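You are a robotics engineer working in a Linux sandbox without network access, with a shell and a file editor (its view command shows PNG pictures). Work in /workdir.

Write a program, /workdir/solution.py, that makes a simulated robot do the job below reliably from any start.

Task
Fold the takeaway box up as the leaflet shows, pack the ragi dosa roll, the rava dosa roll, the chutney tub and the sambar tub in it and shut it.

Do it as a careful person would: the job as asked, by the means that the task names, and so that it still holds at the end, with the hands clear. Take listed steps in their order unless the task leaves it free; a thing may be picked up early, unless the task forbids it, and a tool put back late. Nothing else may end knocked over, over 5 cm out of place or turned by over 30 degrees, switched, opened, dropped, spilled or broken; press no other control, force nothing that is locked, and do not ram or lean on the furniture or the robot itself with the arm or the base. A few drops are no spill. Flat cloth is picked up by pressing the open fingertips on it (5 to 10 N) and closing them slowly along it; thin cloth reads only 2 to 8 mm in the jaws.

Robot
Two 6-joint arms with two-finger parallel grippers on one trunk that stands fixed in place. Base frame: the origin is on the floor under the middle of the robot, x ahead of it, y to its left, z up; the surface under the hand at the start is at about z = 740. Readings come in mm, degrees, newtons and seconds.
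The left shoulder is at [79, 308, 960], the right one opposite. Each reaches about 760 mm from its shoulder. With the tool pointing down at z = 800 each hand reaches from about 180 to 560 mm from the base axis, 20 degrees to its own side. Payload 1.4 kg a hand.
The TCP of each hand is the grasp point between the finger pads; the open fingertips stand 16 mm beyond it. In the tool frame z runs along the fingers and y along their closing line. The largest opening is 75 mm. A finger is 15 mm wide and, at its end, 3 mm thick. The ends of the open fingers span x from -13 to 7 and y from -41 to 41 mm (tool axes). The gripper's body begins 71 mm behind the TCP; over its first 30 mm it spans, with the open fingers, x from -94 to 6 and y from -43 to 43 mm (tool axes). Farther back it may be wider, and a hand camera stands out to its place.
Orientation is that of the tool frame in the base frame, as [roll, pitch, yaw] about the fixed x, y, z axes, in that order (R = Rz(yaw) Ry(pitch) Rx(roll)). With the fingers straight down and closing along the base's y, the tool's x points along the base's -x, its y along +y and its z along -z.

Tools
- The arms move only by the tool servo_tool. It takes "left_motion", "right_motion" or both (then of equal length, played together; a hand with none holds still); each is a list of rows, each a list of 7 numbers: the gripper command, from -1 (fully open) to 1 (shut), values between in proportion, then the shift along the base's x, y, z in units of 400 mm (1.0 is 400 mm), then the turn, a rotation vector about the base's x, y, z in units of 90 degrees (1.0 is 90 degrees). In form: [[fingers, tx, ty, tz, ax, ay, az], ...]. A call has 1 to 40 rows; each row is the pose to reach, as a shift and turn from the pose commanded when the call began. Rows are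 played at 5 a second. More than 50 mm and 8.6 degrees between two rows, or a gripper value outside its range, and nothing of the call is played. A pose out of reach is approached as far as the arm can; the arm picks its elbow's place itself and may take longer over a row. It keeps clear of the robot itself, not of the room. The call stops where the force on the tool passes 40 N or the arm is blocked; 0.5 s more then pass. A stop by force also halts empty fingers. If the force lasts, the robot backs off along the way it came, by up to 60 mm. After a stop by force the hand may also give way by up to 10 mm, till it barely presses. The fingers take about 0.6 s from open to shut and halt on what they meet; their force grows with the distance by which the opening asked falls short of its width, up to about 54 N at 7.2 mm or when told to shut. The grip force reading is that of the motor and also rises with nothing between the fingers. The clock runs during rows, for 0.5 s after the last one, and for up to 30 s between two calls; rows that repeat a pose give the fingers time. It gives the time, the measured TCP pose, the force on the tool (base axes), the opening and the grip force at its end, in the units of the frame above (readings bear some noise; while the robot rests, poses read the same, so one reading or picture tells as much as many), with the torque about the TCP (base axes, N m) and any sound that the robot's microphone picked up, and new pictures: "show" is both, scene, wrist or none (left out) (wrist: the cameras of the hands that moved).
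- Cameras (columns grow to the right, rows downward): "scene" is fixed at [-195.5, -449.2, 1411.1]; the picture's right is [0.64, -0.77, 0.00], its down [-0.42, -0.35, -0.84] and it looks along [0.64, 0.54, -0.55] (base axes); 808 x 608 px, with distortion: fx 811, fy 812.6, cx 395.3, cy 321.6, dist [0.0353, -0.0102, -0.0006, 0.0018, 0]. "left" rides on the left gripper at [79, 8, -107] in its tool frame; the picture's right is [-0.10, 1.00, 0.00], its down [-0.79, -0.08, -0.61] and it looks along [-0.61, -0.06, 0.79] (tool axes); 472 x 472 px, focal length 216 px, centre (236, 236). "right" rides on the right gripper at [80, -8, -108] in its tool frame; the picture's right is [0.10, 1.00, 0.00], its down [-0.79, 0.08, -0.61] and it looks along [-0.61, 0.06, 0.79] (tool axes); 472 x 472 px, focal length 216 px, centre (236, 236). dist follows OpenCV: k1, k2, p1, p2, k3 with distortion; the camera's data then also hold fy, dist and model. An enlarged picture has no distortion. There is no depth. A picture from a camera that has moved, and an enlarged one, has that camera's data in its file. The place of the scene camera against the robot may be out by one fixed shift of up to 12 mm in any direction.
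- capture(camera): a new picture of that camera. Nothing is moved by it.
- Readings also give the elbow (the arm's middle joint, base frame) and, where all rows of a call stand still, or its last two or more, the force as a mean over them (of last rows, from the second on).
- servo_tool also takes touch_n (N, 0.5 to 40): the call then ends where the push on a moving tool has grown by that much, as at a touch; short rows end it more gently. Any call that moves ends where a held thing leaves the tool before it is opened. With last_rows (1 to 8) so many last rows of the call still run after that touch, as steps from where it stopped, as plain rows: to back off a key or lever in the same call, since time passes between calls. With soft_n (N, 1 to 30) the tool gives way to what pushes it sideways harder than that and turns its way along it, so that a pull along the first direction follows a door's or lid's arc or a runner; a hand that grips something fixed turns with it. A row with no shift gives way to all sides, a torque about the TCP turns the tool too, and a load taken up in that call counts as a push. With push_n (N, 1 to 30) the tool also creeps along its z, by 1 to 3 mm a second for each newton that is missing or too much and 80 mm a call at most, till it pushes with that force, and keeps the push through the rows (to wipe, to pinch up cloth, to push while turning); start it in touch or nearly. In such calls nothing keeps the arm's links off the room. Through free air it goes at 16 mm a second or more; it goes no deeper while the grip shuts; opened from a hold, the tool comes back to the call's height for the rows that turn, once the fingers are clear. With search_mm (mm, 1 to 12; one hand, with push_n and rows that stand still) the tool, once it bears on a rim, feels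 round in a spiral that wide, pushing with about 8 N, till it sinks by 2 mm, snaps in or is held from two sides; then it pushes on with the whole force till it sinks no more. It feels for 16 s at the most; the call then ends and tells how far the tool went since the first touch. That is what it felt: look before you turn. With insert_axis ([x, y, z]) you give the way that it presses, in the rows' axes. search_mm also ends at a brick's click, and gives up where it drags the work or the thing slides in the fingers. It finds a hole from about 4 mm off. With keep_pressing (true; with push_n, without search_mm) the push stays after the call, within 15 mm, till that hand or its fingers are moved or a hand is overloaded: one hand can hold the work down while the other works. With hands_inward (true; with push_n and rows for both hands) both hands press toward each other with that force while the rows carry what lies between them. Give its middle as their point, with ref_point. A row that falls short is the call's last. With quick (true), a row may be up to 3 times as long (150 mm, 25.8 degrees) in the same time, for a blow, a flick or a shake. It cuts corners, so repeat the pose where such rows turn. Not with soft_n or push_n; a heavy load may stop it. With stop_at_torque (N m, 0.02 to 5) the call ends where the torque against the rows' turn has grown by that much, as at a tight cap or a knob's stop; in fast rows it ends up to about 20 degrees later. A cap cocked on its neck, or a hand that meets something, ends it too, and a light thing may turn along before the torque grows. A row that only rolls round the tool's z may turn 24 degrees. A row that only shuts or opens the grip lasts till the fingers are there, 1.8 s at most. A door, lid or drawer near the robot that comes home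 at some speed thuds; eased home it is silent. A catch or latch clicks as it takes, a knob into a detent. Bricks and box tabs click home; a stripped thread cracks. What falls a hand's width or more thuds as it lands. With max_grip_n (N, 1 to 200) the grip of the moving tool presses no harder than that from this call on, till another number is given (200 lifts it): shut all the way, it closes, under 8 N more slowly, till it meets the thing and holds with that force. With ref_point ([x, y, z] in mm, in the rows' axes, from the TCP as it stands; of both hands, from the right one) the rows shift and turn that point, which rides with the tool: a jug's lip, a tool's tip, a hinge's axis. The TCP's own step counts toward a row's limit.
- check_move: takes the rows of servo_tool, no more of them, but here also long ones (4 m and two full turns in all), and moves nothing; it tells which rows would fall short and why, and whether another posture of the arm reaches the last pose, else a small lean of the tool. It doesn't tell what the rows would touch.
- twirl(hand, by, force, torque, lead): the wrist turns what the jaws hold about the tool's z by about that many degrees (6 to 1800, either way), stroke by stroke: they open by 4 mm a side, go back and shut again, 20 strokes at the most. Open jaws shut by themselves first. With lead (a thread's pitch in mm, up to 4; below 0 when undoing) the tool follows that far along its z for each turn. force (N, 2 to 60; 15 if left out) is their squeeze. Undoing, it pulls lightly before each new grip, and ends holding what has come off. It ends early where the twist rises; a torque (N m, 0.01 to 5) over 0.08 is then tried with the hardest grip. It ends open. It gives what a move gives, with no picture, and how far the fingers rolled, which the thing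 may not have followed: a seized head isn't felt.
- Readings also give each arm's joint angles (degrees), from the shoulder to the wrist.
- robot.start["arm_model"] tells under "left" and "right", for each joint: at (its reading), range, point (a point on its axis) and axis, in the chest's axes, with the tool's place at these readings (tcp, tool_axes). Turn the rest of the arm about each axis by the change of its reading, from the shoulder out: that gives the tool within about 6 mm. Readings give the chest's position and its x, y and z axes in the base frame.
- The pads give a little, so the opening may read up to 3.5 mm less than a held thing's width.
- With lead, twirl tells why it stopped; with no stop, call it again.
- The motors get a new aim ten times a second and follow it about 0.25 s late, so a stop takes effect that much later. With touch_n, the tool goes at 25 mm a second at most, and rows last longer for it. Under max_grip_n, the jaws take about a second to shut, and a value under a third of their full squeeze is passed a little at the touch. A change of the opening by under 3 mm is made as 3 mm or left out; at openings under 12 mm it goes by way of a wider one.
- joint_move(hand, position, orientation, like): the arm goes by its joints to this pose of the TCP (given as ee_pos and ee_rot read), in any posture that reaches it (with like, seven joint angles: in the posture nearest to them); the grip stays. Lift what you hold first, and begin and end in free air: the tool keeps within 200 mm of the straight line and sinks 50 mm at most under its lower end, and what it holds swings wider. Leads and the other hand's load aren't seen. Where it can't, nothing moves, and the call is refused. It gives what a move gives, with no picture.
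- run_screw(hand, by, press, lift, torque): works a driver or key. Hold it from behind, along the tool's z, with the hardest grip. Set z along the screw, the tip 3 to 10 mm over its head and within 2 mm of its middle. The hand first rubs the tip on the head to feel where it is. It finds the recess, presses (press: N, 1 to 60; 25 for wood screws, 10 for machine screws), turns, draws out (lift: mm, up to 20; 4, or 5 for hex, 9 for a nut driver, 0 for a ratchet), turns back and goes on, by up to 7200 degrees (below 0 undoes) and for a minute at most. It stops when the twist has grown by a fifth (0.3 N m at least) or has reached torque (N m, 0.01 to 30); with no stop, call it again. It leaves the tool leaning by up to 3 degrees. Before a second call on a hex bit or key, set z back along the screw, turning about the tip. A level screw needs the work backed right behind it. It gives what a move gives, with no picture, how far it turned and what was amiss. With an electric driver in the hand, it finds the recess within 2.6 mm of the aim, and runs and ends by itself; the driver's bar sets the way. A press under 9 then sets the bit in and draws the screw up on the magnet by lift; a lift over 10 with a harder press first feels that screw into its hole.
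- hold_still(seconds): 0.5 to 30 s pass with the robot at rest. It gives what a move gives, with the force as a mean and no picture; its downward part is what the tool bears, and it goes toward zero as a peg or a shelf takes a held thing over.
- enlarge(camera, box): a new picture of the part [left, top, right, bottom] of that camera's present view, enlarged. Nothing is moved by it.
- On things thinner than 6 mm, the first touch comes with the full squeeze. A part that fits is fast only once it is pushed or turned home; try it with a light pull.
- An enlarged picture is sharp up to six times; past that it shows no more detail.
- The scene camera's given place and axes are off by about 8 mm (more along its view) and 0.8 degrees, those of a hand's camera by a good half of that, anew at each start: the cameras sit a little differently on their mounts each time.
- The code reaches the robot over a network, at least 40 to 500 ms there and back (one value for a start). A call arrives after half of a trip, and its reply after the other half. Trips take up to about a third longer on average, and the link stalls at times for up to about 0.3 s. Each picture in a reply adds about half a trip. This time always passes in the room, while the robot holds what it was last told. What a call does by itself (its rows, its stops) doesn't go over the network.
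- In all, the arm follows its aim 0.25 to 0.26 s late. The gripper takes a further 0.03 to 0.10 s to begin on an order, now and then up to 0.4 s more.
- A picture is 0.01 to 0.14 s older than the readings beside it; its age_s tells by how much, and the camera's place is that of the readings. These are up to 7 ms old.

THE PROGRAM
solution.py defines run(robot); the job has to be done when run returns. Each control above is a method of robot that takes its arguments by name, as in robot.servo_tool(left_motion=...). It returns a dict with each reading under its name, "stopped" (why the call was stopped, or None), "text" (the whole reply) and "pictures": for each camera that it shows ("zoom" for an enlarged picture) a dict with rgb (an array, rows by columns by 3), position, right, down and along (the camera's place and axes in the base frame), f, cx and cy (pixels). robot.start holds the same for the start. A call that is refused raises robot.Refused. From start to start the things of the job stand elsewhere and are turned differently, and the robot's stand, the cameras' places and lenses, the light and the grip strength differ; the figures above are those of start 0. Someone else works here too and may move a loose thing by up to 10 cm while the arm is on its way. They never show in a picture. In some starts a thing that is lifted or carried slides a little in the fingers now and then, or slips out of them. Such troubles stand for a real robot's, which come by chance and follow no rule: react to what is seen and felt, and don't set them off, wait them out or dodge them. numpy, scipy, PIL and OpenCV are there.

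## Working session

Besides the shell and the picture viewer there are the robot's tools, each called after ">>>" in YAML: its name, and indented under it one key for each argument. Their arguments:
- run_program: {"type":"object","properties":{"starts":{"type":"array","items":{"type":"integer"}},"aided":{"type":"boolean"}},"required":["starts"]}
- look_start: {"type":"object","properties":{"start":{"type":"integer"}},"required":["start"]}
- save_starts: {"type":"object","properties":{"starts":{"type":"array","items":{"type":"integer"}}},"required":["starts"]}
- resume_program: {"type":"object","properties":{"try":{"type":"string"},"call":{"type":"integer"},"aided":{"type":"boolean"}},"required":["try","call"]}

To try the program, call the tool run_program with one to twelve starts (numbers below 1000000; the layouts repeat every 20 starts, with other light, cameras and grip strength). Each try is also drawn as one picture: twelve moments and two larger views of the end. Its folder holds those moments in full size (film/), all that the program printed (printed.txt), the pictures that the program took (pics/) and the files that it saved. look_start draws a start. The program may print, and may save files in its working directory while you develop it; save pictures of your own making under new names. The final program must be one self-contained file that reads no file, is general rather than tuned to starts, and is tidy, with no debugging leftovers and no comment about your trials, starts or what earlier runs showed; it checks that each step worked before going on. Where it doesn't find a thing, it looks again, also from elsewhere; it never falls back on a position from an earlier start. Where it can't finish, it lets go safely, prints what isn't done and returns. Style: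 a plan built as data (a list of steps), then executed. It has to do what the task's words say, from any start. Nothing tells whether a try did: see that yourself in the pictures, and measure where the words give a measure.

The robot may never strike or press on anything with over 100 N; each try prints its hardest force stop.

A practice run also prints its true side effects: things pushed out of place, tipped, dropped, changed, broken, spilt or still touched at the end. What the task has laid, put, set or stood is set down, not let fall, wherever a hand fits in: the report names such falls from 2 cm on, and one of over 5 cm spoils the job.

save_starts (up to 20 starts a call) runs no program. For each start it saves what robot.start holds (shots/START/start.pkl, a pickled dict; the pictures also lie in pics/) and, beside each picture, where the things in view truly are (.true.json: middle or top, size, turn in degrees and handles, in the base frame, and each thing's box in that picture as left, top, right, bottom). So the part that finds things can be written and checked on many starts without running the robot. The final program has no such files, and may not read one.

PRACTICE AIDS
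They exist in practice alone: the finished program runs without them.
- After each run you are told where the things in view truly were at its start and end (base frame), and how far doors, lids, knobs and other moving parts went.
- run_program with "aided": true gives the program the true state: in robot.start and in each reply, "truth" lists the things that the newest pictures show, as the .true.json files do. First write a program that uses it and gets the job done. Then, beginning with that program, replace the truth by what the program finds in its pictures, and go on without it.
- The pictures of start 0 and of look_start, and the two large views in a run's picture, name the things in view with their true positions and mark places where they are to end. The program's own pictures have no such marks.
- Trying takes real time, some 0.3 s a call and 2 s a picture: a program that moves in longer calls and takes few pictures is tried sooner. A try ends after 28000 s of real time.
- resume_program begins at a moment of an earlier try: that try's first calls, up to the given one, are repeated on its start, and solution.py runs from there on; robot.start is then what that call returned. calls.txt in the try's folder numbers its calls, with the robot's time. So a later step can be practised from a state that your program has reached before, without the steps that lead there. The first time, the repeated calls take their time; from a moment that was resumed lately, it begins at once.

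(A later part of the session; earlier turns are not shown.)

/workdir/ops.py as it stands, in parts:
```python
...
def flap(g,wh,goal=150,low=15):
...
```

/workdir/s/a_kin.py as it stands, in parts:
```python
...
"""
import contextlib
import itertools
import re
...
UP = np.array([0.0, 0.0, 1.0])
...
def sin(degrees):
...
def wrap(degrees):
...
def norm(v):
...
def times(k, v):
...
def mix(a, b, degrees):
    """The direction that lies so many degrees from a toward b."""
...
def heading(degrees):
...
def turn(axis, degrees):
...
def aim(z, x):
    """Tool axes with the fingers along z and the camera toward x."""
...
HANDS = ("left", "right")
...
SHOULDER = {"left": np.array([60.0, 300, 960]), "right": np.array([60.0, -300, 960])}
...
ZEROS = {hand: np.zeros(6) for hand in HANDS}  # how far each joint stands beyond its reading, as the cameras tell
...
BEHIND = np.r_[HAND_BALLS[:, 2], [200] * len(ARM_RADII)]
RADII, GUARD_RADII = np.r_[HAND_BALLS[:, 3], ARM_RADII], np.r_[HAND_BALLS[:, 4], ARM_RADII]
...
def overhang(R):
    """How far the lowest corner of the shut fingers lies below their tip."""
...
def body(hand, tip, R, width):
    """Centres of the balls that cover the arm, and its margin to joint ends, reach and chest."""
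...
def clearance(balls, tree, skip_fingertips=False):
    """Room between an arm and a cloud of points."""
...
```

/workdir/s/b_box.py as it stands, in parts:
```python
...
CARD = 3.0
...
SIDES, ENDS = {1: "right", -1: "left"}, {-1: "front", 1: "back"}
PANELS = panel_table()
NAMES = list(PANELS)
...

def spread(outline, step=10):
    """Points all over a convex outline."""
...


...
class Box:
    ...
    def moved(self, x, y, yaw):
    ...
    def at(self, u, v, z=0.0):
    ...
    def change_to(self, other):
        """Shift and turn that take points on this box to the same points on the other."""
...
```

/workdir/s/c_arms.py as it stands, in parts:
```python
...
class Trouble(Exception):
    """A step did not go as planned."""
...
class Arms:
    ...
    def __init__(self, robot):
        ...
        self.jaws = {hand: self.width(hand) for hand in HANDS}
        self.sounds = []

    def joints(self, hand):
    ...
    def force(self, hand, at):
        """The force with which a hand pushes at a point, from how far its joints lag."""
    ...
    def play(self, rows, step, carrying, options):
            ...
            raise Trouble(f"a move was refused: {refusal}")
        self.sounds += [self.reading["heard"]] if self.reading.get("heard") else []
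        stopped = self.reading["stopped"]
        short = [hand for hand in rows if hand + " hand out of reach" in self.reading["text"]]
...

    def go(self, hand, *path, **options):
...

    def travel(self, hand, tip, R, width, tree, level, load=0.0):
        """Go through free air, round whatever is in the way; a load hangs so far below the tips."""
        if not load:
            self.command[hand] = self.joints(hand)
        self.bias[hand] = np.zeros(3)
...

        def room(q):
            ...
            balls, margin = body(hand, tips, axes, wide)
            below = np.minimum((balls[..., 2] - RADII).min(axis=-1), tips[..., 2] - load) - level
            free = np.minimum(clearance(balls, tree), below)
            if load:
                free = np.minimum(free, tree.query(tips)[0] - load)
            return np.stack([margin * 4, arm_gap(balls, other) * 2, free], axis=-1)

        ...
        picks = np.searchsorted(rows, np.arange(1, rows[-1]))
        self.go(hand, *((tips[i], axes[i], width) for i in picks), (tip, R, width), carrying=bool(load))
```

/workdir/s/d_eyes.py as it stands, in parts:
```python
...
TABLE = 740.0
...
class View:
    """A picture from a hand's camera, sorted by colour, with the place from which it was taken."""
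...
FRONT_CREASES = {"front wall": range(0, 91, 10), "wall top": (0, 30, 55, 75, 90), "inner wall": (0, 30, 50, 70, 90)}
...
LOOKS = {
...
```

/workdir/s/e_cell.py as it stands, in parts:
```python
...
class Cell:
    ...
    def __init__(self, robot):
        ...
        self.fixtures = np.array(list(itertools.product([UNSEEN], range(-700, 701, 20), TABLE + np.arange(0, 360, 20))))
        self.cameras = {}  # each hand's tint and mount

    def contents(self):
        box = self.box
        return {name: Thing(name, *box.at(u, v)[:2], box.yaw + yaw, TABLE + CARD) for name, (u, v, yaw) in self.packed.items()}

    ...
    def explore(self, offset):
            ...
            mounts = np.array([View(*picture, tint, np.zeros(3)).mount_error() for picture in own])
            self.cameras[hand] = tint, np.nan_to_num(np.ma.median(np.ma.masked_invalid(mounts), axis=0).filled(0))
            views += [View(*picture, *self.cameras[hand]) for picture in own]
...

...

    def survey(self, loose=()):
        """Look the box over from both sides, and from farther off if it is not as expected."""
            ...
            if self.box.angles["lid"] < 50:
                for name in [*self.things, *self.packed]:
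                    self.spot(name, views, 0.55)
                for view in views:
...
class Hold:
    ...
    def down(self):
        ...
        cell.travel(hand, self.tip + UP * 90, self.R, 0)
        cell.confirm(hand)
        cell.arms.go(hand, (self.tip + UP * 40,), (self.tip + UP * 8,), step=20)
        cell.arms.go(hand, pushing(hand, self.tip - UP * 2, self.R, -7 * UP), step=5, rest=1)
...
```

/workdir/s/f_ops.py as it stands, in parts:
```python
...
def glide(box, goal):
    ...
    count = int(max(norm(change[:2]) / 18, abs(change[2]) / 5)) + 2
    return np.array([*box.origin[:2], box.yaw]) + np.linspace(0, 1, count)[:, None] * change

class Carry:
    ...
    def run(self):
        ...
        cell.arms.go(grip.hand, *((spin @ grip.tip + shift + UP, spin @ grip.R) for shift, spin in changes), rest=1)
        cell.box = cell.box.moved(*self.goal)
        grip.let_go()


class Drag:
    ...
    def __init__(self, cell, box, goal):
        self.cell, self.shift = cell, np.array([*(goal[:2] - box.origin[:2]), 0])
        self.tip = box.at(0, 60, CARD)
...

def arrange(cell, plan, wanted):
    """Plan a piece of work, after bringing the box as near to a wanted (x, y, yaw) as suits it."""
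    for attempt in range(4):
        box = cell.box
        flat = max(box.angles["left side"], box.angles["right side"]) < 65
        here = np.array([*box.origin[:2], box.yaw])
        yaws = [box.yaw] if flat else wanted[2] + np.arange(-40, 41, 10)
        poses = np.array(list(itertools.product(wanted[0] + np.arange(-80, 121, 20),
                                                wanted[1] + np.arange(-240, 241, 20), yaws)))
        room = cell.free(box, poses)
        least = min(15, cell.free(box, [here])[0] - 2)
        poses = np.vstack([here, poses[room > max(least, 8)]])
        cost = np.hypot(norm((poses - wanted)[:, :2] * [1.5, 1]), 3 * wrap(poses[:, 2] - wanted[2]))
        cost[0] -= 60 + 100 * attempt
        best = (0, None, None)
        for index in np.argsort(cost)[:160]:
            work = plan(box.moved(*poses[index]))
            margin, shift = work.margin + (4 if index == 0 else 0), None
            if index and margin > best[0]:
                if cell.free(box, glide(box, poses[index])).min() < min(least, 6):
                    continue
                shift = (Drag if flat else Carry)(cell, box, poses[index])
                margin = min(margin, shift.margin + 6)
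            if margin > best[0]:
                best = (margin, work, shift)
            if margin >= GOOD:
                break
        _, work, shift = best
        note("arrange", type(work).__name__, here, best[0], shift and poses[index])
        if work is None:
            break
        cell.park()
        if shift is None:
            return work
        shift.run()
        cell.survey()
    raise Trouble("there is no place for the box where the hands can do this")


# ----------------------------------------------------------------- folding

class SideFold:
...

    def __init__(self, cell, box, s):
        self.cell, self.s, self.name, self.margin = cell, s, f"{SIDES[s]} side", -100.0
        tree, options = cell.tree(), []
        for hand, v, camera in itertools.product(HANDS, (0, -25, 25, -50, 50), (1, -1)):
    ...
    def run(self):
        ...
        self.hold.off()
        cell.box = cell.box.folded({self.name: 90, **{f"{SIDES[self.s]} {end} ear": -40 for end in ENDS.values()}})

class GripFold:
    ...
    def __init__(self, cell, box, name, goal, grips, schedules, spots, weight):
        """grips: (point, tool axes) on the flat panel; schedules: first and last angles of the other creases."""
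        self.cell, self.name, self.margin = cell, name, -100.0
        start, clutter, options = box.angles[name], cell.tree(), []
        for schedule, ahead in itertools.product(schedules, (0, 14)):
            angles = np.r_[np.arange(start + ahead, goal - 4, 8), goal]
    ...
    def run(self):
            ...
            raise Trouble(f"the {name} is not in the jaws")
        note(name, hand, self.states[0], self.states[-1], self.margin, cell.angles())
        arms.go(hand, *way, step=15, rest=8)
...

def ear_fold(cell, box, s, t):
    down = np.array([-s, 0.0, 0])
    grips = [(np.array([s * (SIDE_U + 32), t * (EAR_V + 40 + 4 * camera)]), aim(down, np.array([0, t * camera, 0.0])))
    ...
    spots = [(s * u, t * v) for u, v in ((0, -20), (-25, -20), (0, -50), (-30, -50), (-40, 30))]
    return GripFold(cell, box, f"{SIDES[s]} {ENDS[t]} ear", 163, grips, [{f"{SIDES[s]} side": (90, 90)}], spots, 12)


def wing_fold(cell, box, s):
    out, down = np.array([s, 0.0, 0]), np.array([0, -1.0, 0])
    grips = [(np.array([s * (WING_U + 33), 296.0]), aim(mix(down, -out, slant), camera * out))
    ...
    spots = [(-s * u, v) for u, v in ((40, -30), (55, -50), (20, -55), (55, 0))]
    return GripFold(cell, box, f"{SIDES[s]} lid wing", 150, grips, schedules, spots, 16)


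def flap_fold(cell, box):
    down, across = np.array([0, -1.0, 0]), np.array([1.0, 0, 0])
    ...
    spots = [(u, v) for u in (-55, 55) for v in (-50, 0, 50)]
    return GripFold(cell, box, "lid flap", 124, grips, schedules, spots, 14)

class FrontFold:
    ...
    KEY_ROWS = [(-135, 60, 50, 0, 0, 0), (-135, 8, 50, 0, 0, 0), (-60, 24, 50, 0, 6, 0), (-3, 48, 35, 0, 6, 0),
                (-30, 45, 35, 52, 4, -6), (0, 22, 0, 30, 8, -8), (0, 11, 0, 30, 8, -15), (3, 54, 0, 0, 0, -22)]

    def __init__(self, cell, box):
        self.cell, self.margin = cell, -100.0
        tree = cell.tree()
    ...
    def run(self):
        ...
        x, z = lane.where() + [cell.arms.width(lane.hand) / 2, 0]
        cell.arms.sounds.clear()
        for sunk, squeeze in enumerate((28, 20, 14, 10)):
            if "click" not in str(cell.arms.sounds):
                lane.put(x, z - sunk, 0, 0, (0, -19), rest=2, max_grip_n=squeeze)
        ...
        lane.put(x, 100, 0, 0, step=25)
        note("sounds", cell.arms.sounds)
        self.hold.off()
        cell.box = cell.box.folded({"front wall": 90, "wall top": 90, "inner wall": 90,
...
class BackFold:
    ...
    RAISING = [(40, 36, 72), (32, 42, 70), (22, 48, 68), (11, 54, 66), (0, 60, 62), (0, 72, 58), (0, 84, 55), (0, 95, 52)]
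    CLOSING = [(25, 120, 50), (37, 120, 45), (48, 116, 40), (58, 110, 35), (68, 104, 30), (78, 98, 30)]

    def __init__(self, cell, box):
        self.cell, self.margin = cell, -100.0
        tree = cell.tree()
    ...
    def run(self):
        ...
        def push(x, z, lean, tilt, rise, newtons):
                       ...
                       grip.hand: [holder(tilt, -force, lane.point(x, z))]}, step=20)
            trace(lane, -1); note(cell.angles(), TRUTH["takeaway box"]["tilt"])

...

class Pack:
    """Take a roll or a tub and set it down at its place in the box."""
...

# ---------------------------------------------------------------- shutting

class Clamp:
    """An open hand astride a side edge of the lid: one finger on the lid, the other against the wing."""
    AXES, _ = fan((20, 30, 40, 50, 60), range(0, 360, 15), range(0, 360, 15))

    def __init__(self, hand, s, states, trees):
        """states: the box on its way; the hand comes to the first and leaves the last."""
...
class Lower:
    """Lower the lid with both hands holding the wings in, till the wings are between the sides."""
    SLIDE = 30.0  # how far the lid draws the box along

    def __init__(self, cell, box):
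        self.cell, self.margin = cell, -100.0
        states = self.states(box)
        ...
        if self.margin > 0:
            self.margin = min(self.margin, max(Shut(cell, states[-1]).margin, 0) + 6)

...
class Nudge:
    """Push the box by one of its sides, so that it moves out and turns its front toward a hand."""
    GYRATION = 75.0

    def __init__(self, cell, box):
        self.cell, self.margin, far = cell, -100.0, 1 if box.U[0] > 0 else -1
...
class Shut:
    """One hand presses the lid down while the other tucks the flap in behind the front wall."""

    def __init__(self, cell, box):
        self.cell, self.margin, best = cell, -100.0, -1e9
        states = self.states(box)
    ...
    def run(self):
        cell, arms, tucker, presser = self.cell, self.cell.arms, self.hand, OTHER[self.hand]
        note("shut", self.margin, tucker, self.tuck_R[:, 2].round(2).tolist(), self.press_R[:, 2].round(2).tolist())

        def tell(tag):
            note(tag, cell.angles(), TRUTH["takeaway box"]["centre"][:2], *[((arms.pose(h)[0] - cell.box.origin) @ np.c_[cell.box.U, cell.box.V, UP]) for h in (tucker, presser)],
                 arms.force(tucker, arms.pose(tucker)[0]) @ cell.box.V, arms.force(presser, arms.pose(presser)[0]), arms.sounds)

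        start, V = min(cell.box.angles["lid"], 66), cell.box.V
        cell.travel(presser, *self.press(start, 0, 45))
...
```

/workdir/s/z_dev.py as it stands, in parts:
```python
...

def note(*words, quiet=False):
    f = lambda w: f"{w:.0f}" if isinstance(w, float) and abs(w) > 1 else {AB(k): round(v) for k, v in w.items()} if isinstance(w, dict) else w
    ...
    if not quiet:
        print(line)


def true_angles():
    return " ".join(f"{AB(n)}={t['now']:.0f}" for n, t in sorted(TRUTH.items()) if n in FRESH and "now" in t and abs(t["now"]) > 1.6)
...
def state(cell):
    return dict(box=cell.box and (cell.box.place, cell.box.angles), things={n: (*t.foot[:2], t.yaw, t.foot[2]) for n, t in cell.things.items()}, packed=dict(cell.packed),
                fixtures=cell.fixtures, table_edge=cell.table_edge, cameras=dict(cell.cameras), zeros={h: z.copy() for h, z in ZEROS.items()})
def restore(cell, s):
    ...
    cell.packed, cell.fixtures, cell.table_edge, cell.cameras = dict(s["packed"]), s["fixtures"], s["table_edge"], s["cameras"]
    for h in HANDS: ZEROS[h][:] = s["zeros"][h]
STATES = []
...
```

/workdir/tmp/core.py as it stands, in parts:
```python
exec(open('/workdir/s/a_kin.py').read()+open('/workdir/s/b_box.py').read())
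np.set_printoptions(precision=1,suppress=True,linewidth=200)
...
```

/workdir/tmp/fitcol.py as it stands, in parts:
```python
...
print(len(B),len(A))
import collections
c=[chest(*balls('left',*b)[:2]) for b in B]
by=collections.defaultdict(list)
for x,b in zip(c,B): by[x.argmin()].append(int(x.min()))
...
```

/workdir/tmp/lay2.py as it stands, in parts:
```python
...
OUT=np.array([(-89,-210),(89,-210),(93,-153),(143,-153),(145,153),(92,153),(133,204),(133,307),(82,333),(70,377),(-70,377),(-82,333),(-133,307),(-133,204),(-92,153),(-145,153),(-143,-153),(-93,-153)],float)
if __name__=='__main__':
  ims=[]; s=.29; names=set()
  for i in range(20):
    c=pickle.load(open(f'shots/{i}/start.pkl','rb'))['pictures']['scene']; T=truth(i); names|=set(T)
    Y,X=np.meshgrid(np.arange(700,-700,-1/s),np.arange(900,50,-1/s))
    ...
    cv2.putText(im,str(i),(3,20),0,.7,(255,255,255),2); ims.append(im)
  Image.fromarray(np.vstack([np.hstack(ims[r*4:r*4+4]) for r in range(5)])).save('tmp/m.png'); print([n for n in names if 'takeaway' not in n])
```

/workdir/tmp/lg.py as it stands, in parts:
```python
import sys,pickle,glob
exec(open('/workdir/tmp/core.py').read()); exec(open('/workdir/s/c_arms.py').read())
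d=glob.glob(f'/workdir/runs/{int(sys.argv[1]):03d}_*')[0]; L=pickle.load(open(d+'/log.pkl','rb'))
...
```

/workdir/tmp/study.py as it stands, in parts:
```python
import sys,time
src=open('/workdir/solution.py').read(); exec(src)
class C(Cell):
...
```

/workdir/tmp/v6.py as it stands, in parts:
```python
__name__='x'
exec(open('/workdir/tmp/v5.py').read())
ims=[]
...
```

```bash
cd /workdir && python3 - <<'E'
import sys,re; sys.path.insert(0,'tmp'); from sub import *
f='s/e_cell.py'
sub(f,'''    def contents(self):
        box = self.box
''','''    def contents(self, box=None):
        box = box or self.box
''')
sub(f,'''                for name in [*self.things, *self.packed]:
''','''                for name in LOOKS:
''')
sub(f,'''    def survey(self, loose=()):''','''    def seek(self, name, near):
        """Look for a thing from above: near these points first, then all over the table."""
        for point in near:
            points = point + 110 * heading(np.arange(0, 360, 30))
            for hand in sorted(HANDS, key=lambda hand: norm(point - SHOULDER[hand])):
                found = self.vantage(hand, points, -UP, (290, 340)) and self.spot(name, [self.look(hand)])
                self.park(hand)
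                if found:
                    return
        if not self.spot(name, [View(*picture, *self.cameras[picture[1]]) for picture in self.sweep()]):
            raise Trouble(f"the {name} is not to be seen")

    def survey(self, loose=()):''')
sub(f,'self.cameras[hand] = tint, np.nan_to_num(np.ma.median(np.ma.masked_invalid(mounts), axis=0).filled(0))','self.cameras[hand] = tint, np.ma.median(np.ma.masked_invalid(mounts), axis=0).filled(0)')
f='s/c_arms.py'
sub(f,'''    def travel(self, hand, tip, R, width, tree, level, load=0.0):
        """Go through free air, round whatever is in the way; a load hangs so far below the tips."""
        if not load:
''','''    def travel(self, hand, tip, R, width, tree, level, load=None):
        """Go through free air, round whatever is in the way; load: points on a held thing, in the tool's axes."""
        carrying = load is not None
        if not carrying:
''')
sub(f,'''            below = np.minimum((balls[..., 2] - RADII).min(axis=-1), tips[..., 2] - load) - level
            free = np.minimum(clearance(balls, tree), below)
            if load:
                free = np.minimum(free, tree.query(tips)[0] - load)
''','''            free = np.minimum(clearance(balls, tree), (balls[..., 2] - RADII).min(axis=-1) - level)
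            if carrying:
                held = tips[:, None] + load @ np.swapaxes(axes, 1, 2)
                free = np.minimum(free, np.minimum(tree.query(held)[0] - 4, held[..., 2] - level).min(axis=-1))
''')
sub(f,'carrying=bool(load))','carrying=carrying)')
sub(f,'''        self.sounds = []
''','''        self.clicks = 0
''')
sub(f,'''        self.sounds += [self.reading["heard"]] if self.reading.get("heard") else []
''','''        self.clicks += str(self.reading.get("heard")).count("click")
''')
f='s/f_ops.py'
between(f,'class Pack:','# ---------------------------------------------------------------- shutting','''PLACES = {"ragi dosa roll": (55, 4), "rava dosa roll": (10, 4), "chutney tub": (-46, 40), "sambar tub": (-46, -33)}


def misplacement(cell, name):
    """How far a thing is from its place in the box, where it leaves room for the rest, the wings and the flap."""
    if name not in cell.packed:
        return 1000.0
    du, dv, yaw = np.subtract(cell.packed[name], (*PLACES[name], 0))
    return max(abs(du) + 70 * abs(sin(yaw)) * ("roll" in name), 0.7 * abs(dv))


class Pack:
    """Take a roll or a tub and set it down at its place in the box; a roll is to lie along v."""
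    loose = ()

    def __init__(self, cell, box, name):
        self.cell, self.name, self.margin, best = cell, name, -100.0, -1e9
        contents = cell.contents(box)
        thing = self.thing = contents.pop(name, None) or cell.things[name]
        self.roll = "roll" in name
        self.opening, self.squeeze = (44 if name in cell.packed else 50, 4.5) if self.roll else (72, 9)
        across = thing.yaw + (np.array([0, 180]) if self.roll else np.arange(0, 360, 20))
        placed = box.yaw + (np.array([0, 180]) if self.roll else np.arange(0, 360, 30))
        leans, cants = (0, 12, -12, 24, -24, 36, -36, 46, -46), (0, 12, -12, 24, -24) if self.roll else (0,)
        across, placed, lean, cant = np.array(list(itertools.product(across, placed, leans, cants))).T

        def axes(closing):
            along = heading(closing + 90)
            return aim(mix(mix(-UP, heading(closing), cant), along, lean), along)

        R0, R1 = axes(across), axes(placed)
        height = np.maximum(overhang(R0) + 3 + 25 * np.abs(sin(cant)), 7)
        offset = times(height, UP) + times(8 * np.tan(np.radians(np.abs(lean))), R0[..., 2] * [1, 1, 0])
        pick = thing.foot + offset
        put = box.at(*PLACES[name], CARD + 1) + np.einsum("nij,nkj,nk->ni", R1, R0, offset)
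        tree = cKDTree(np.vstack([cell.clutter(name, "platter"), box.points(without=("base",))]
                                 + [other.points for other in contents.values()]))
        for hand in HANDS:
            margin = np.full(len(R0), 40.0)
            for tips, R, width in ((pick, R0, self.opening), (self.stand_off(pick, R0), R0, self.opening),
                                   (pick + UP * 40, R0, self.opening),
                                   *((put + UP * lift, R1, thing.size[0] + 6) for lift in (0, 35, 70))):
                balls, room = body(hand, tips, R, width)
                floor = (balls[:, :, 2] - RADII)[:, BEHIND > 25].min(axis=1) - cell.level
                margin = np.minimum.reduce([margin, room + 8, 3 * clearance(balls, tree) + 12, 3 * floor])
            score = np.minimum(margin, 24) - 0.15 * np.abs(lean) - 0.4 * np.abs(cant)
            i = np.argmax(score)
            if score[i] > best:
                best, self.margin, self.hand = score[i], margin[i], hand
                self.pick, self.put = (pick[i], R0[i]), (put[i], R1[i])

    @staticmethod
    def stand_off(tip, R):
        return tip + 30 * (UP - R[..., 2])

    def take(self):
        cell, arms, hand, name, (tip, R) = self.cell, self.cell.arms, self.hand, self.name, self.pick
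        cell.travel(hand, self.stand_off(tip, R), R, self.opening)
        cell.things.pop(name, None), cell.packed.pop(name, None)
        seen = cell.spot(name, [cell.look(hand)]) and {**cell.things, **cell.contents()}[name]
        askew = seen and self.roll * wrap(2 * (seen.yaw - self.thing.yaw)) / 2
        if not seen or norm(seen.foot - self.thing.foot) > 22 or abs(askew) > 12:
            raise Trouble(f"the {name} is not where it was")
        tip, R = seen.foot + turn(UP, askew) @ (tip - self.thing.foot), turn(UP, askew) @ R
        arms.go(hand, (tip + UP * 32 - R[:, 2] * 8, R), (tip,), step=12, rest=1)
        arms.go(hand, (None, None, 0), rest=8, max_grip_n=self.squeeze)
        note("  held", arms.width(hand), arms.reading[hand + "_finger_force"], quiet=True)
        cell.things.pop(name, None), cell.packed.pop(name, None)
        self.pick, self.load = (tip, R), (seen.points[::3] - tip) @ R
        if not self.holding():
            raise Trouble(f"the {name} is not in the jaws")

    def holding(self):
        return abs(self.cell.arms.width(self.hand) - self.thing.size[0] + 2) < 9

    def set_down(self, tip, R):
        arms, hand = self.cell.arms, self.hand
        with contextlib.suppress(Trouble):
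            arms.go(hand, (tip + UP * 12, R), step=15, carrying=True)
            arms.go(hand, (tip,), step=5, rest=1, carrying=True)
        note("  at", arms.width(hand), arms.force(hand, tip), quiet=True)
        arms.go(hand, (None, None, max(arms.width(hand), self.thing.size[0] - 5) + 9), rest=4, max_grip_n=200)
        arms.go(hand, (tip + UP * 70,), step=15)

    def carry(self, tip, R):
        cell = self.cell
        cell.arms.travel(self.hand, tip + UP * 70, R, 0, cell.tree(cell.box), cell.level, self.load)
        if not self.holding():
            raise Trouble(f"the {self.name} slipped out of the jaws")

    def run(self):
        cell, arms, hand, box, (tip, R) = self.cell, self.cell.arms, self.hand, self.cell.box, self.put
        note("pack", self.name, hand, self.margin, self.pick[1][:, 2], quiet=True)
        self.take()
        try:
            arms.go(hand, (self.pick[0] + UP * 40,), step=12, carrying=True)
            self.carry(tip, R)
            cell.confirm(hand, held=tip + UP * 70 + self.load @ R.T)
        except Trouble:
            cell.lost = arms.pose(hand)[0] * [1, 1, 0] + UP * TABLE
            if self.holding():
                self.carry(*self.pick)
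                self.set_down(*self.pick)
            raise
        shift, spin = box.change_to(cell.box)
        self.set_down(spin @ tip + shift, spin @ R)


''')
t=open(f).read()
t=t.replace('cell.angles()','true_angles()')
t=t.replace('''        note(name, hand, self.states[0], self.states[-1], self.margin, true_angles())''','''        note(name, hand, self.states[0], self.states[-1], self.margin, true_angles(), quiet=True)''')
t=t.replace('''note("  top", arms.width(hand), true_angles())''','''note("  top", arms.width(hand), true_angles(), quiet=True)''')
t=t.replace('''trace(lane, -1); note(true_angles(), TRUTH["takeaway box"]["tilt"])''','''trace(lane, -1)''')
t=t.replace('''note(true_angles(), TRUTH["takeaway box"]["centre"][:2], TRUTH["takeaway box"]["yaw"], state.origin[:2])''','''note(true_angles(), TRUTH.get("takeaway box", {}).get("centre"), state.origin[:2], quiet=True)''')
a=t.index('\n        def tell(tag):'); b=t.index('        start, V = min(')
t=t[:a]+t[b:]
t=re.sub(r'tell\("(\w+)"\)',r'note("\1", true_angles(), TRUTH.get("takeaway box", {}).get("centre"), arms.force(tucker, arms.pose(tucker)[0]), arms.force(presser, arms.pose(presser)[0]), quiet=True)',t)
t=t.replace('self.press_R[:, 2].round(2).tolist())','self.press_R[:, 2].round(2).tolist(), quiet=True)')
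open(f,'w').write(t)
sub(f,'''        cell.arms.sounds.clear()
''','')
sub(f,'''if "click" not in str(cell.arms.sounds):''','''if cell.arms.clicks < 2:''')
sub(f,'''        note("sounds", cell.arms.sounds)
''','''        note("clicks", cell.arms.clicks, quiet=True)
''')
# uniform constructors
sub(f,'''    def __init__(self, cell, box, s):
        self.cell, self.s, self.name, self.margin = cell, s, f"{SIDES[s]} side", -100.0
''','''    def __init__(self, cell, box, name):
        self.cell, self.name, self.margin = cell, name, -100.0
        s = self.s = signs(name)[0]
        self.ears = [f"{SIDES[s]} {end} ear" for end in ENDS.values()]
        self.loose = [{name: range(0, 111, 4)}] + [{ear: range(-80, 31, 5)} for ear in self.ears]
''')
sub(f,'''{self.name: 90, **{f"{SIDES[self.s]} {end} ear": -40 for end in ENDS.values()}}''','''{self.name: 90, **dict.fromkeys(self.ears, -40)}''')
sub(f,'''def ear_fold(cell, box, s, t):
    down =''','''def ear_fold(cell, box, name):
    s, t = signs(name)
    down =''')
sub(f,'''f"{SIDES[s]} {ENDS[t]} ear", 163''','name, 163')
sub(f,'''def wing_fold(cell, box, s):
''','''def wing_fold(cell, box, name):
    s = signs(name)[0]
''')
sub(f,'''f"{SIDES[s]} lid wing", 150''','name, 150')
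sub(f,'def flap_fold(cell, box):','def flap_fold(cell, box, name):')
sub(f,'GripFold(cell, box, "lid flap", 124','GripFold(cell, box, name, 124')
sub(f,'''        self.cell, self.name, self.margin = cell, name, -100.0
        start, clutter''','''        self.cell, self.name, self.margin = cell, name, -100.0
        self.loose = [{other: box.angles[other] + np.arange(-24, 25, 4) for other in schedules[0]}, {name: range(-60, 121, 4)}]
        start, clutter''')
sub(f,'''        cell.confirm(hand)
        over, first''','''        cell.confirm(hand, *self.states[0])
        over, first''')
sub(f,'''(3, 54, 0, 0, 0, -22)]

    def __init__(self, cell, box):''','''(3, 54, 0, 0, 0, -22)]
    loose = [FRONT_CREASES]

    def __init__(self, cell, box, name):''')
sub(f,'''(78, 98, 30)]

    def __init__(self, cell, box):''','''(78, 98, 30)]
    loose = [BACK_CREASES]

    def __init__(self, cell, box, name):''')
sub(f,'''draws the box along

    def __init__(self, cell, box):''','''draws the box along
    loose = LID_CREASES

    def __init__(self, cell, box, name):''')
sub(f,'''behind the front wall."""

    def __init__(self, cell, box):''','''behind the front wall."""
    loose = LID_CREASES

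    def __init__(self, cell, box, name):''')
sub(f,'Shut(cell, states[-1]).margin','Shut(cell, states[-1], name).margin')
sub(f,'''# ---------------------------------------------------------------- shutting

''','''# ---------------------------------------------------------------- shutting

LID_CREASES = [{"back wall": range(30, 93, 5), "lid": range(20, 97, 4)}] + [
    {name: range(10, 111, 5)} for name in ("left lid wing", "right lid wing", "lid flap")]


''')
sub(f,'''        note("arrange", type(work).__name__, here, best[0], shift and poses[index])
''','''        note("arrange", type(work).__name__, here, float(best[0]), shift and shift.goal, quiet=True)
''')
sub(f,"        self.cell, self.shift = cell, np.array([*(goal[:2] - box.origin[:2]), 0])","        self.cell, self.goal, self.shift = cell, goal, np.array([*(goal[:2] - box.origin[:2]), 0])")
sub(f,'''        box = cell.box
        flat = max(box.angles["left side"], box.angles["right side"]) < 65
        here = np.array([*box.origin[:2], box.yaw])
''','''        box, here = cell.box, cell.box.place
        flat = max(box.angles["left side"], box.angles["right side"]) < 65
''')
sub(f,'return np.array([*box.origin[:2], box.yaw]) + np.linspace','return box.place + np.linspace')
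sub('s/b_box.py','''def spread(outline''','''def signs(name):
    """On which side of the base a panel hangs, along u and along v."""
    return np.sign(np.mean(PANELS[name][3], axis=0)).astype(int).tolist()


def spread(outline''')
sub('s/e_cell.py','''        self.cameras = {}  # each hand's tint and mount
''','''        self.cameras = {}  # each hand's tint and mount
        self.lost = None  # where a thing was last had, if it is neither on the table nor in the box now
''')
E
cat > s/g_plan.py <<'E'


# ---------------------------------------------------------------- the plan

# A step works on its parts, in the order that suits the hands, till each one's progress has reached the aim.
# If that fails in so many tries, the least will do. place: where the box had best stand, front wall to the left.
Step = collections.namedtuple("Step", "what work parts progress aim least tries place")


def angle(cell, name):
    return cell.box.angles[name]


def front_rolled(cell, name):
    return min(cell.box.angles[crease] + 15 * (crease != "front wall") for crease in FRONT_CREASES)


def lid_lowered(cell, name):
    angles = cell.box.angles
    return min(angles["back wall"], angles["lid"] + 30, angles["left lid wing"], angles["right lid wing"])


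def lid_shut(cell, name):
    angles = cell.box.angles
    return min(angles["lid"], angles["lid flap"] + 10, angles["left lid wing"] + 10, angles["right lid wing"] + 10)


def packed(cell, name):
    return -misplacement(cell, name)


def panels(ending):
    return [name for name in NAMES if name.endswith(ending)]


PLAN = [
    Step("stand the side walls up", SideFold, panels("side"), angle, 84, 78, 4, (390, 40, 170)),
    Step("fold the four ears in", ear_fold, panels("ear"), angle, 82, 76, 3, (390, 40, 180)),
    Step("roll the front wall over the ears", FrontFold, ["front wall"], front_rolled, 84, 80, 3, (390, 40, 180)),
    Step("raise the back wall and the lid", BackFold, ["back wall"], angle, 32, 24, 3, (390, 100, 180)),
    Step("fold the lid's wings", wing_fold, panels("wing"), angle, 62, 52, 3, (365, 0, 270)),
    Step("fold the lid's flap", flap_fold, ["lid flap"], angle, 60, 50, 3, (365, 0, 270)),
    *(Step(f"pack the {name}", Pack, [name], packed, -11, -22, 5, (365, 0, 270)) for name in PLACES),
    Step("lower the lid, wings inside", Lower, ["lid"], lid_lowered, 78, 70, 4, (355, 0, 246)),
    Step("shut the lid, flap inside", shut_or_nudge, ["lid"], lid_shut, 87, 84, 7, None),
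]


def carry_out(cell, step):
    tries = dict.fromkeys(step.parts, step.tries)
    while todo := [part for part in step.parts if tries[part] and step.progress(cell, part) < step.aim]:
        def best_work(box):
            return max(((step.work(cell, box, part), part) for part in todo), key=lambda pair: pair[0].margin)

        work, part = None, todo[0]
        note_state(cell, step.what)
        try:
            work, part = arrange(cell, best_work, step.place)
            work.run()
            cell.park()
        except Trouble as trouble:
            print(f"{part}: {trouble}")
            cell.retreat()
        tries[part] -= 1
        cell.survey(work.loose if work else ())
        if part in PLACES and part not in {**cell.things, **cell.packed}:
            cell.seek(part, [cell.box.origin] + [cell.lost] * (cell.lost is not None))
        note(f"{cell.arms.reading['t']:.0f}s", AB(part), f"{step.progress(cell, part):.0f}", *([f"({TRUTH[part]['now']:.0f})"] if "now" in TRUTH.get(part, {}) else []), same_line=True)
    if min(step.progress(cell, part) for part in step.parts) < step.least:
        raise Trouble("it did not come out as it should")


def run(robot):
    cell, steps = Cell(robot), list(PLAN)
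    try:
        for offset in (0, 60, -50):
            try:
                cell.explore(offset)
                break
            except Trouble as trouble:
                print(f"looking round: {trouble}")
                cell.retreat()
        else:
            raise Trouble("the things of the job were not found")
        cell.mirrored = abs(wrap(cell.box.yaw)) < 90
        while steps:
            carry_out(cell, steps[0])
            steps.pop(0)
        print("The box is folded, packed and shut.")
    except Trouble as trouble:
        cell.retreat()
        print(f"Stopped, as {trouble}. Not done: " + "; ".join(step.what for step in steps))
E
python3 - <<'E'
import sys,re; sys.path.insert(0,'/workdir/tmp'); from sub import *
f='s/f_ops.py'
sub('s/a_kin.py','import contextlib\n','import collections\nimport contextlib\n')
between(f,'def arrange(','# ----------------------------------------------------------------- folding','''def arrange(cell, plan, wanted):
    """Plan a piece of work, after bringing the box as near to a wanted (x, y, yaw) as suits it."""
    for attempt in range(4):
        box, poses, cost = cell.box, cell.box.place[None], [0]
        flat = max(box.angles["left side"], box.angles["right side"]) < 65
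        least = min(15, cell.free(box, poses)[0] - 2)
        if wanted is not None:
            x, y, yaw = (wanted[0], -wanted[1], 180 - wanted[2]) if cell.mirrored else wanted
            yaws = [box.yaw] if flat else yaw + np.arange(-40, 41, 10)
            others = np.array(list(itertools.product(x + np.arange(-80, 121, 20), y + np.arange(-240, 241, 20), yaws)))
            poses = np.vstack([poses, others[cell.free(box, others) > max(least, 8)]])
            cost = np.hypot(norm((poses[:, :2] - [x, y]) * [1.5, 1]), 3 * wrap(poses[:, 2] - yaw))
            cost[0] -= 60 + 100 * attempt
        best = (0, None, None, None)
        for index in np.argsort(cost)[:160]:
            if index and cell.free(box, glide(box, poses[index])).min() < min(least, 6):
                continue
            work, part = plan(box.moved(*poses[index]))
            margin, shift = work.margin + (4 if index == 0 else 0), None
            if index and margin > best[0]:
                shift = (Drag if flat else Carry)(cell, box, poses[index])
                margin = min(margin, shift.margin + 6)
            if margin > best[0]:
                best = (margin, work, part, shift)
            if margin >= GOOD:
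                break
        margin, work, part, shift = best
        note("arrange", part, box.place, float(margin), shift and shift.goal, quiet=True)
        if work is None:
            break
        if shift is None:
            return work, part
        shift.run()
        cell.park()
        cell.survey()
    raise Trouble("there is no place for the box where the hands can do this")


''')
t=open(f).read()
t+='''

def shut_or_nudge(cell, box, name):
    work = Shut(cell, box, name)
    nudge = Nudge(cell, box) if work.margin < GOOD / 2 else work
    return nudge if nudge.margin > 0 else work
'''
open(f,'w').write(t)
sub(f,'''    GYRATION = 75.0
''','''    GYRATION = 75.0
    loose = LID_CREASES
''')
sub('s/e_cell.py','''        self.cameras = {}''','''        self.mirrored = False  # whether the blank lay with its front wall to the right
        self.cameras = {}''')
sub('s/z_dev.py','def note(*words, quiet=False):','def note(*words, quiet=False, same_line=False):')
sub('s/z_dev.py','        print(line)','        print(line, end=" | " if same_line else "\\n")')
sub('s/z_dev.py','table_edge=cell.table_edge, ','table_edge=cell.table_edge, mirrored=cell.mirrored, ')
sub('s/z_dev.py','    for h in HANDS: ZEROS','    cell.mirrored = s["mirrored"]\n    for h in HANDS: ZEROS')
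E
cat > mk.sh <<'E'
#!/bin/sh
# mk.sh: development build; mk.sh final: the program without its development aids
cd /workdir
if [ "$1" = final ]; then
  cat s/a_kin.py s/b_box.py s/c_arms.py s/d_eyes.py s/e_cell.py s/f_ops.py s/g_plan.py | grep -vE '^\s*(note|note_box|note_state|trace)\(' > solution.py
else
  cat s/a_kin.py s/b_box.py s/c_arms.py s/d_eyes.py s/e_cell.py s/f_ops.py s/g_plan.py exp.py s/z_dev.py > solution.py
fi
python3 -m py_compile solution.py
E
mkdir -p old; mv s/d_truth.py s/e2_truth.py old/; echo > exp.py; ./mk.sh; python3 -m pyflakes solution.py 2>&1 | head
```

```text
python3.13: No module named pyflakes
```

```bash
cd /workdir && cat > tmp/leaf.py <<'E'
"""leaflet edge and table edge of each layout, roughly, from the scene pictures (for dry runs only)"""
import sys; sys.path.insert(0,'/workdir/tmp')
from lay2 import *
out={}; ims=[]
for i in range(20):
    c=pickle.load(open(f'shots/{i}/start.pkl','rb'))['pictures']['scene']; T=truth(i)
    Y,X=np.meshgrid(np.arange(700,-700,-4.),np.arange(900,100,-4.))
    m=proj(c,np.stack([X,Y,X*0+740],-1)).astype(np.float32)
    im=cv2.remap(c['rgb'],m[...,0],m[...,1],cv2.INTER_LINEAR)
    for x in range(200,900,100): im[(900-x)//4,::4]=(0,255,255)
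    for y in range(-600,601,200): im[::4,(700-y)//4]=(0,255,255)
    t=T['takeaway box']; a=np.radians(t['yaw']); P=OUT@np.array([[np.cos(a),np.sin(a)],[-np.sin(a),np.cos(a)]])+t['centre'][:2]
    cv2.polylines(im,[np.c_[(700-P[:,1])/4,(900-P[:,0])/4].astype(np.int32)],True,(255,255,0),1)
    cv2.putText(im,str(i),(3,20),0,.7,(255,255,255),2); ims.append(im)
Image.fromarray(np.vstack([np.hstack(ims[r*4:r*4+4]) for r in range(5)])).save('tmp/m.png')
E
cat > tmp/fake.py <<'E'
"""offline dry run: ideal arms, box follows the program's expectations"""
import sys,pickle,time,json,glob,os
sys.path.insert(0,'/workdir/tmp'); os.chdir('/workdir')
src=open('/workdir/solution.py').read(); G={}; exec(src,G); globals().update({k:v for k,v in G.items() if not k.startswith('__')})
from lay2 import truth
def known(i):
    """what the robot saw of this layout in its latest run"""
    for f in sorted(glob.glob('runs/*/states.pkl'))[::-1]:
        if int(f.split('start')[1].split('/')[0])%20==i:
            S=pickle.load(open(f,'rb'))
            if S and S[0][1].startswith('stand the') : return S[0][2]
class Fake:
    class Refused(Exception): pass
    def __init__(s,i):
        s.start=pickle.load(open(f'shots/{i}/start.pkl','rb')); s.r=dict(s.start); s.T=truth(i); s.calls=0; s.i=i
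    def servo_tool(s,**k):
        r=dict(s.r); s.calls+=1
        for h in HANDS:
            m=k.get(h+'_motion')
            if not m: continue
            m=np.array(m); assert len(m)<=40
            P=np.vstack([[0,0,0],m[:,1:4]*400]); Rr=Rotation.from_rotvec(np.vstack([[0,0,0],m[:,4:]*np.pi/2]))
            assert norm(np.diff(P,axis=0)).max()<=50 and np.degrees((Rr[1:]*Rr[:-1].inv()).magnitude()).max()<=8.6
            R0=Rotation.from_euler('xyz',r[h+'_ee_rot'],degrees=True); Rs=(Rr*R0).as_matrix(); tips=r[h+'_ee_pos']+P+Rs@TIP
            mg=body(h,tips,Rs,0)[1][1:].min()
            if mg<-3: print(' LOW MARGIN',h,round(mg),tips[-1],end='')
            r[h+'_ee_pos']=r[h+'_ee_pos']+P[-1]; r[h+'_ee_rot']=(Rr[-1]*R0).as_euler('xyz',degrees=True)
            if 'max_grip_n' in k: s.least={4.5:32,9:56}.get(k['max_grip_n'],2); s.h=h
            r[h+'_width']=max(s.least if getattr(s,'h',0)==h else 2,(1-m[-1,0])*37.5)
        r['t']+=len(m if m is not None else k['left_motion'])/5+.8; r['text']=''; r['stopped']=None; r.pop('truth',None); s.r=r; return r
def explore(cell,offset):
    T=cell.robot.T; b=T['takeaway box']; k=known(cell.robot.i)
    if k:
        restore(cell,k)
        for z in ZEROS.values(): z[:]=0
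    else:
        cell.box=Box(*b['centre'][:2],b['yaw'],740); cell.fixtures=np.array([[2000.,0,0]]); cell.table_edge=150; print('(no leaflet)',end='')
        for n in PLACES: cell.things[n]=Thing(n,*T[n]['centre'][:2],T[n]['yaw'],740+4*('roll' in n))
        a,c=cell.things['ragi dosa roll'],cell.things['rava dosa roll']; cell.things['platter']=Thing('platter',*((a.foot+c.foot)/2)[:2],a.yaw,740)
    cell.park()
def spot_(cell,name,views,least=0):
    w=cell.work; cell.things[name]=w.thing; return True
_take=Pack.take
def take(w): w.cell.work=w; _take(w)
_prun=Pack.run
def prun(w): _prun(w); w.cell.packed[w.name]=(*PLACES[w.name],0)
Pack.take,Pack.run=take,prun
Cell.explore=explore; Cell.spot=spot_; Cell.look=lambda *a:None; Cell.survey=Cell.confirm=lambda *a,**k:None
G['trace']=lambda *a:0; SideFold.lift=SideFold.pry=lambda *a:True
Lane.feel_table=lambda s,x,l,w:s.put(x,0,l,w)
def note_(*w,quiet=False,same_line=False):
    if w[0]=='arrange': print(AB(w[1]),'%.0f'%w[3],*(['->%.0f,%.0f,%.0f'%tuple(w[4])] if w[4] is not None else []),end=' | ',flush=True)
G['note']=note_
if __name__=='__main__':
  for i in map(int,sys.argv[1:]):
    t=time.time(); f=Fake(i); print(f'== {i}',end=' ')
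    G['_run'](f)
    print('   calls',f.calls,'cpu',round(time.time()-t))
E
python3 tmp/fake.py 5 4
```

```text
== 5 (no leaflet)rs 31 | ls 15 ->350,60,170 | ls 19 |  LOW MARGIN right -12 [294.9  36.  792.8]lbe 33 ->390,40,180 | lbe 37 | lfe 31 | rfe 30 | rfe 30 | rbe 20 | rbe 24 | fw 32 | bw 26 ->390,100,180 | bw 30 | llw 17 ->365,0,280 | llw 21 | rlw 17 ->365,40,260 | rlw 21 | lf 31 | rdr 27 | rdr 26 | ct 44 | st 25 | l 16 ->355,0,246 | l 20 | l 20 | The box is folded, packed and shut.
   calls 387 cpu 120
== 4 (no leaflet)rs 14 ->410,40,178 | rs 20 | ls 15 ->350,60,170 | ls 19 |  LOW MARGIN right -12 [294.9  36.  792.8]lbe 33 ->390,40,180 | lbe 37 | lfe 31 | rfe 30 | rfe 30 | rbe 20 | rbe 24 | fw 16 ->390,20,180 | fw 20 | bw 26 ->390,100,180 | bw 30 | llw 17 ->365,0,280 | llw 21 | rlw 17 ->365,40,260 | rlw 21 | lf 31 | rdr 25 | rdr 28 | ct 44 | st 30 | l 16 ->355,0,246 | l 20 | l 20 | The box is folded, packed and shut.
   calls 400 cpu 117
```

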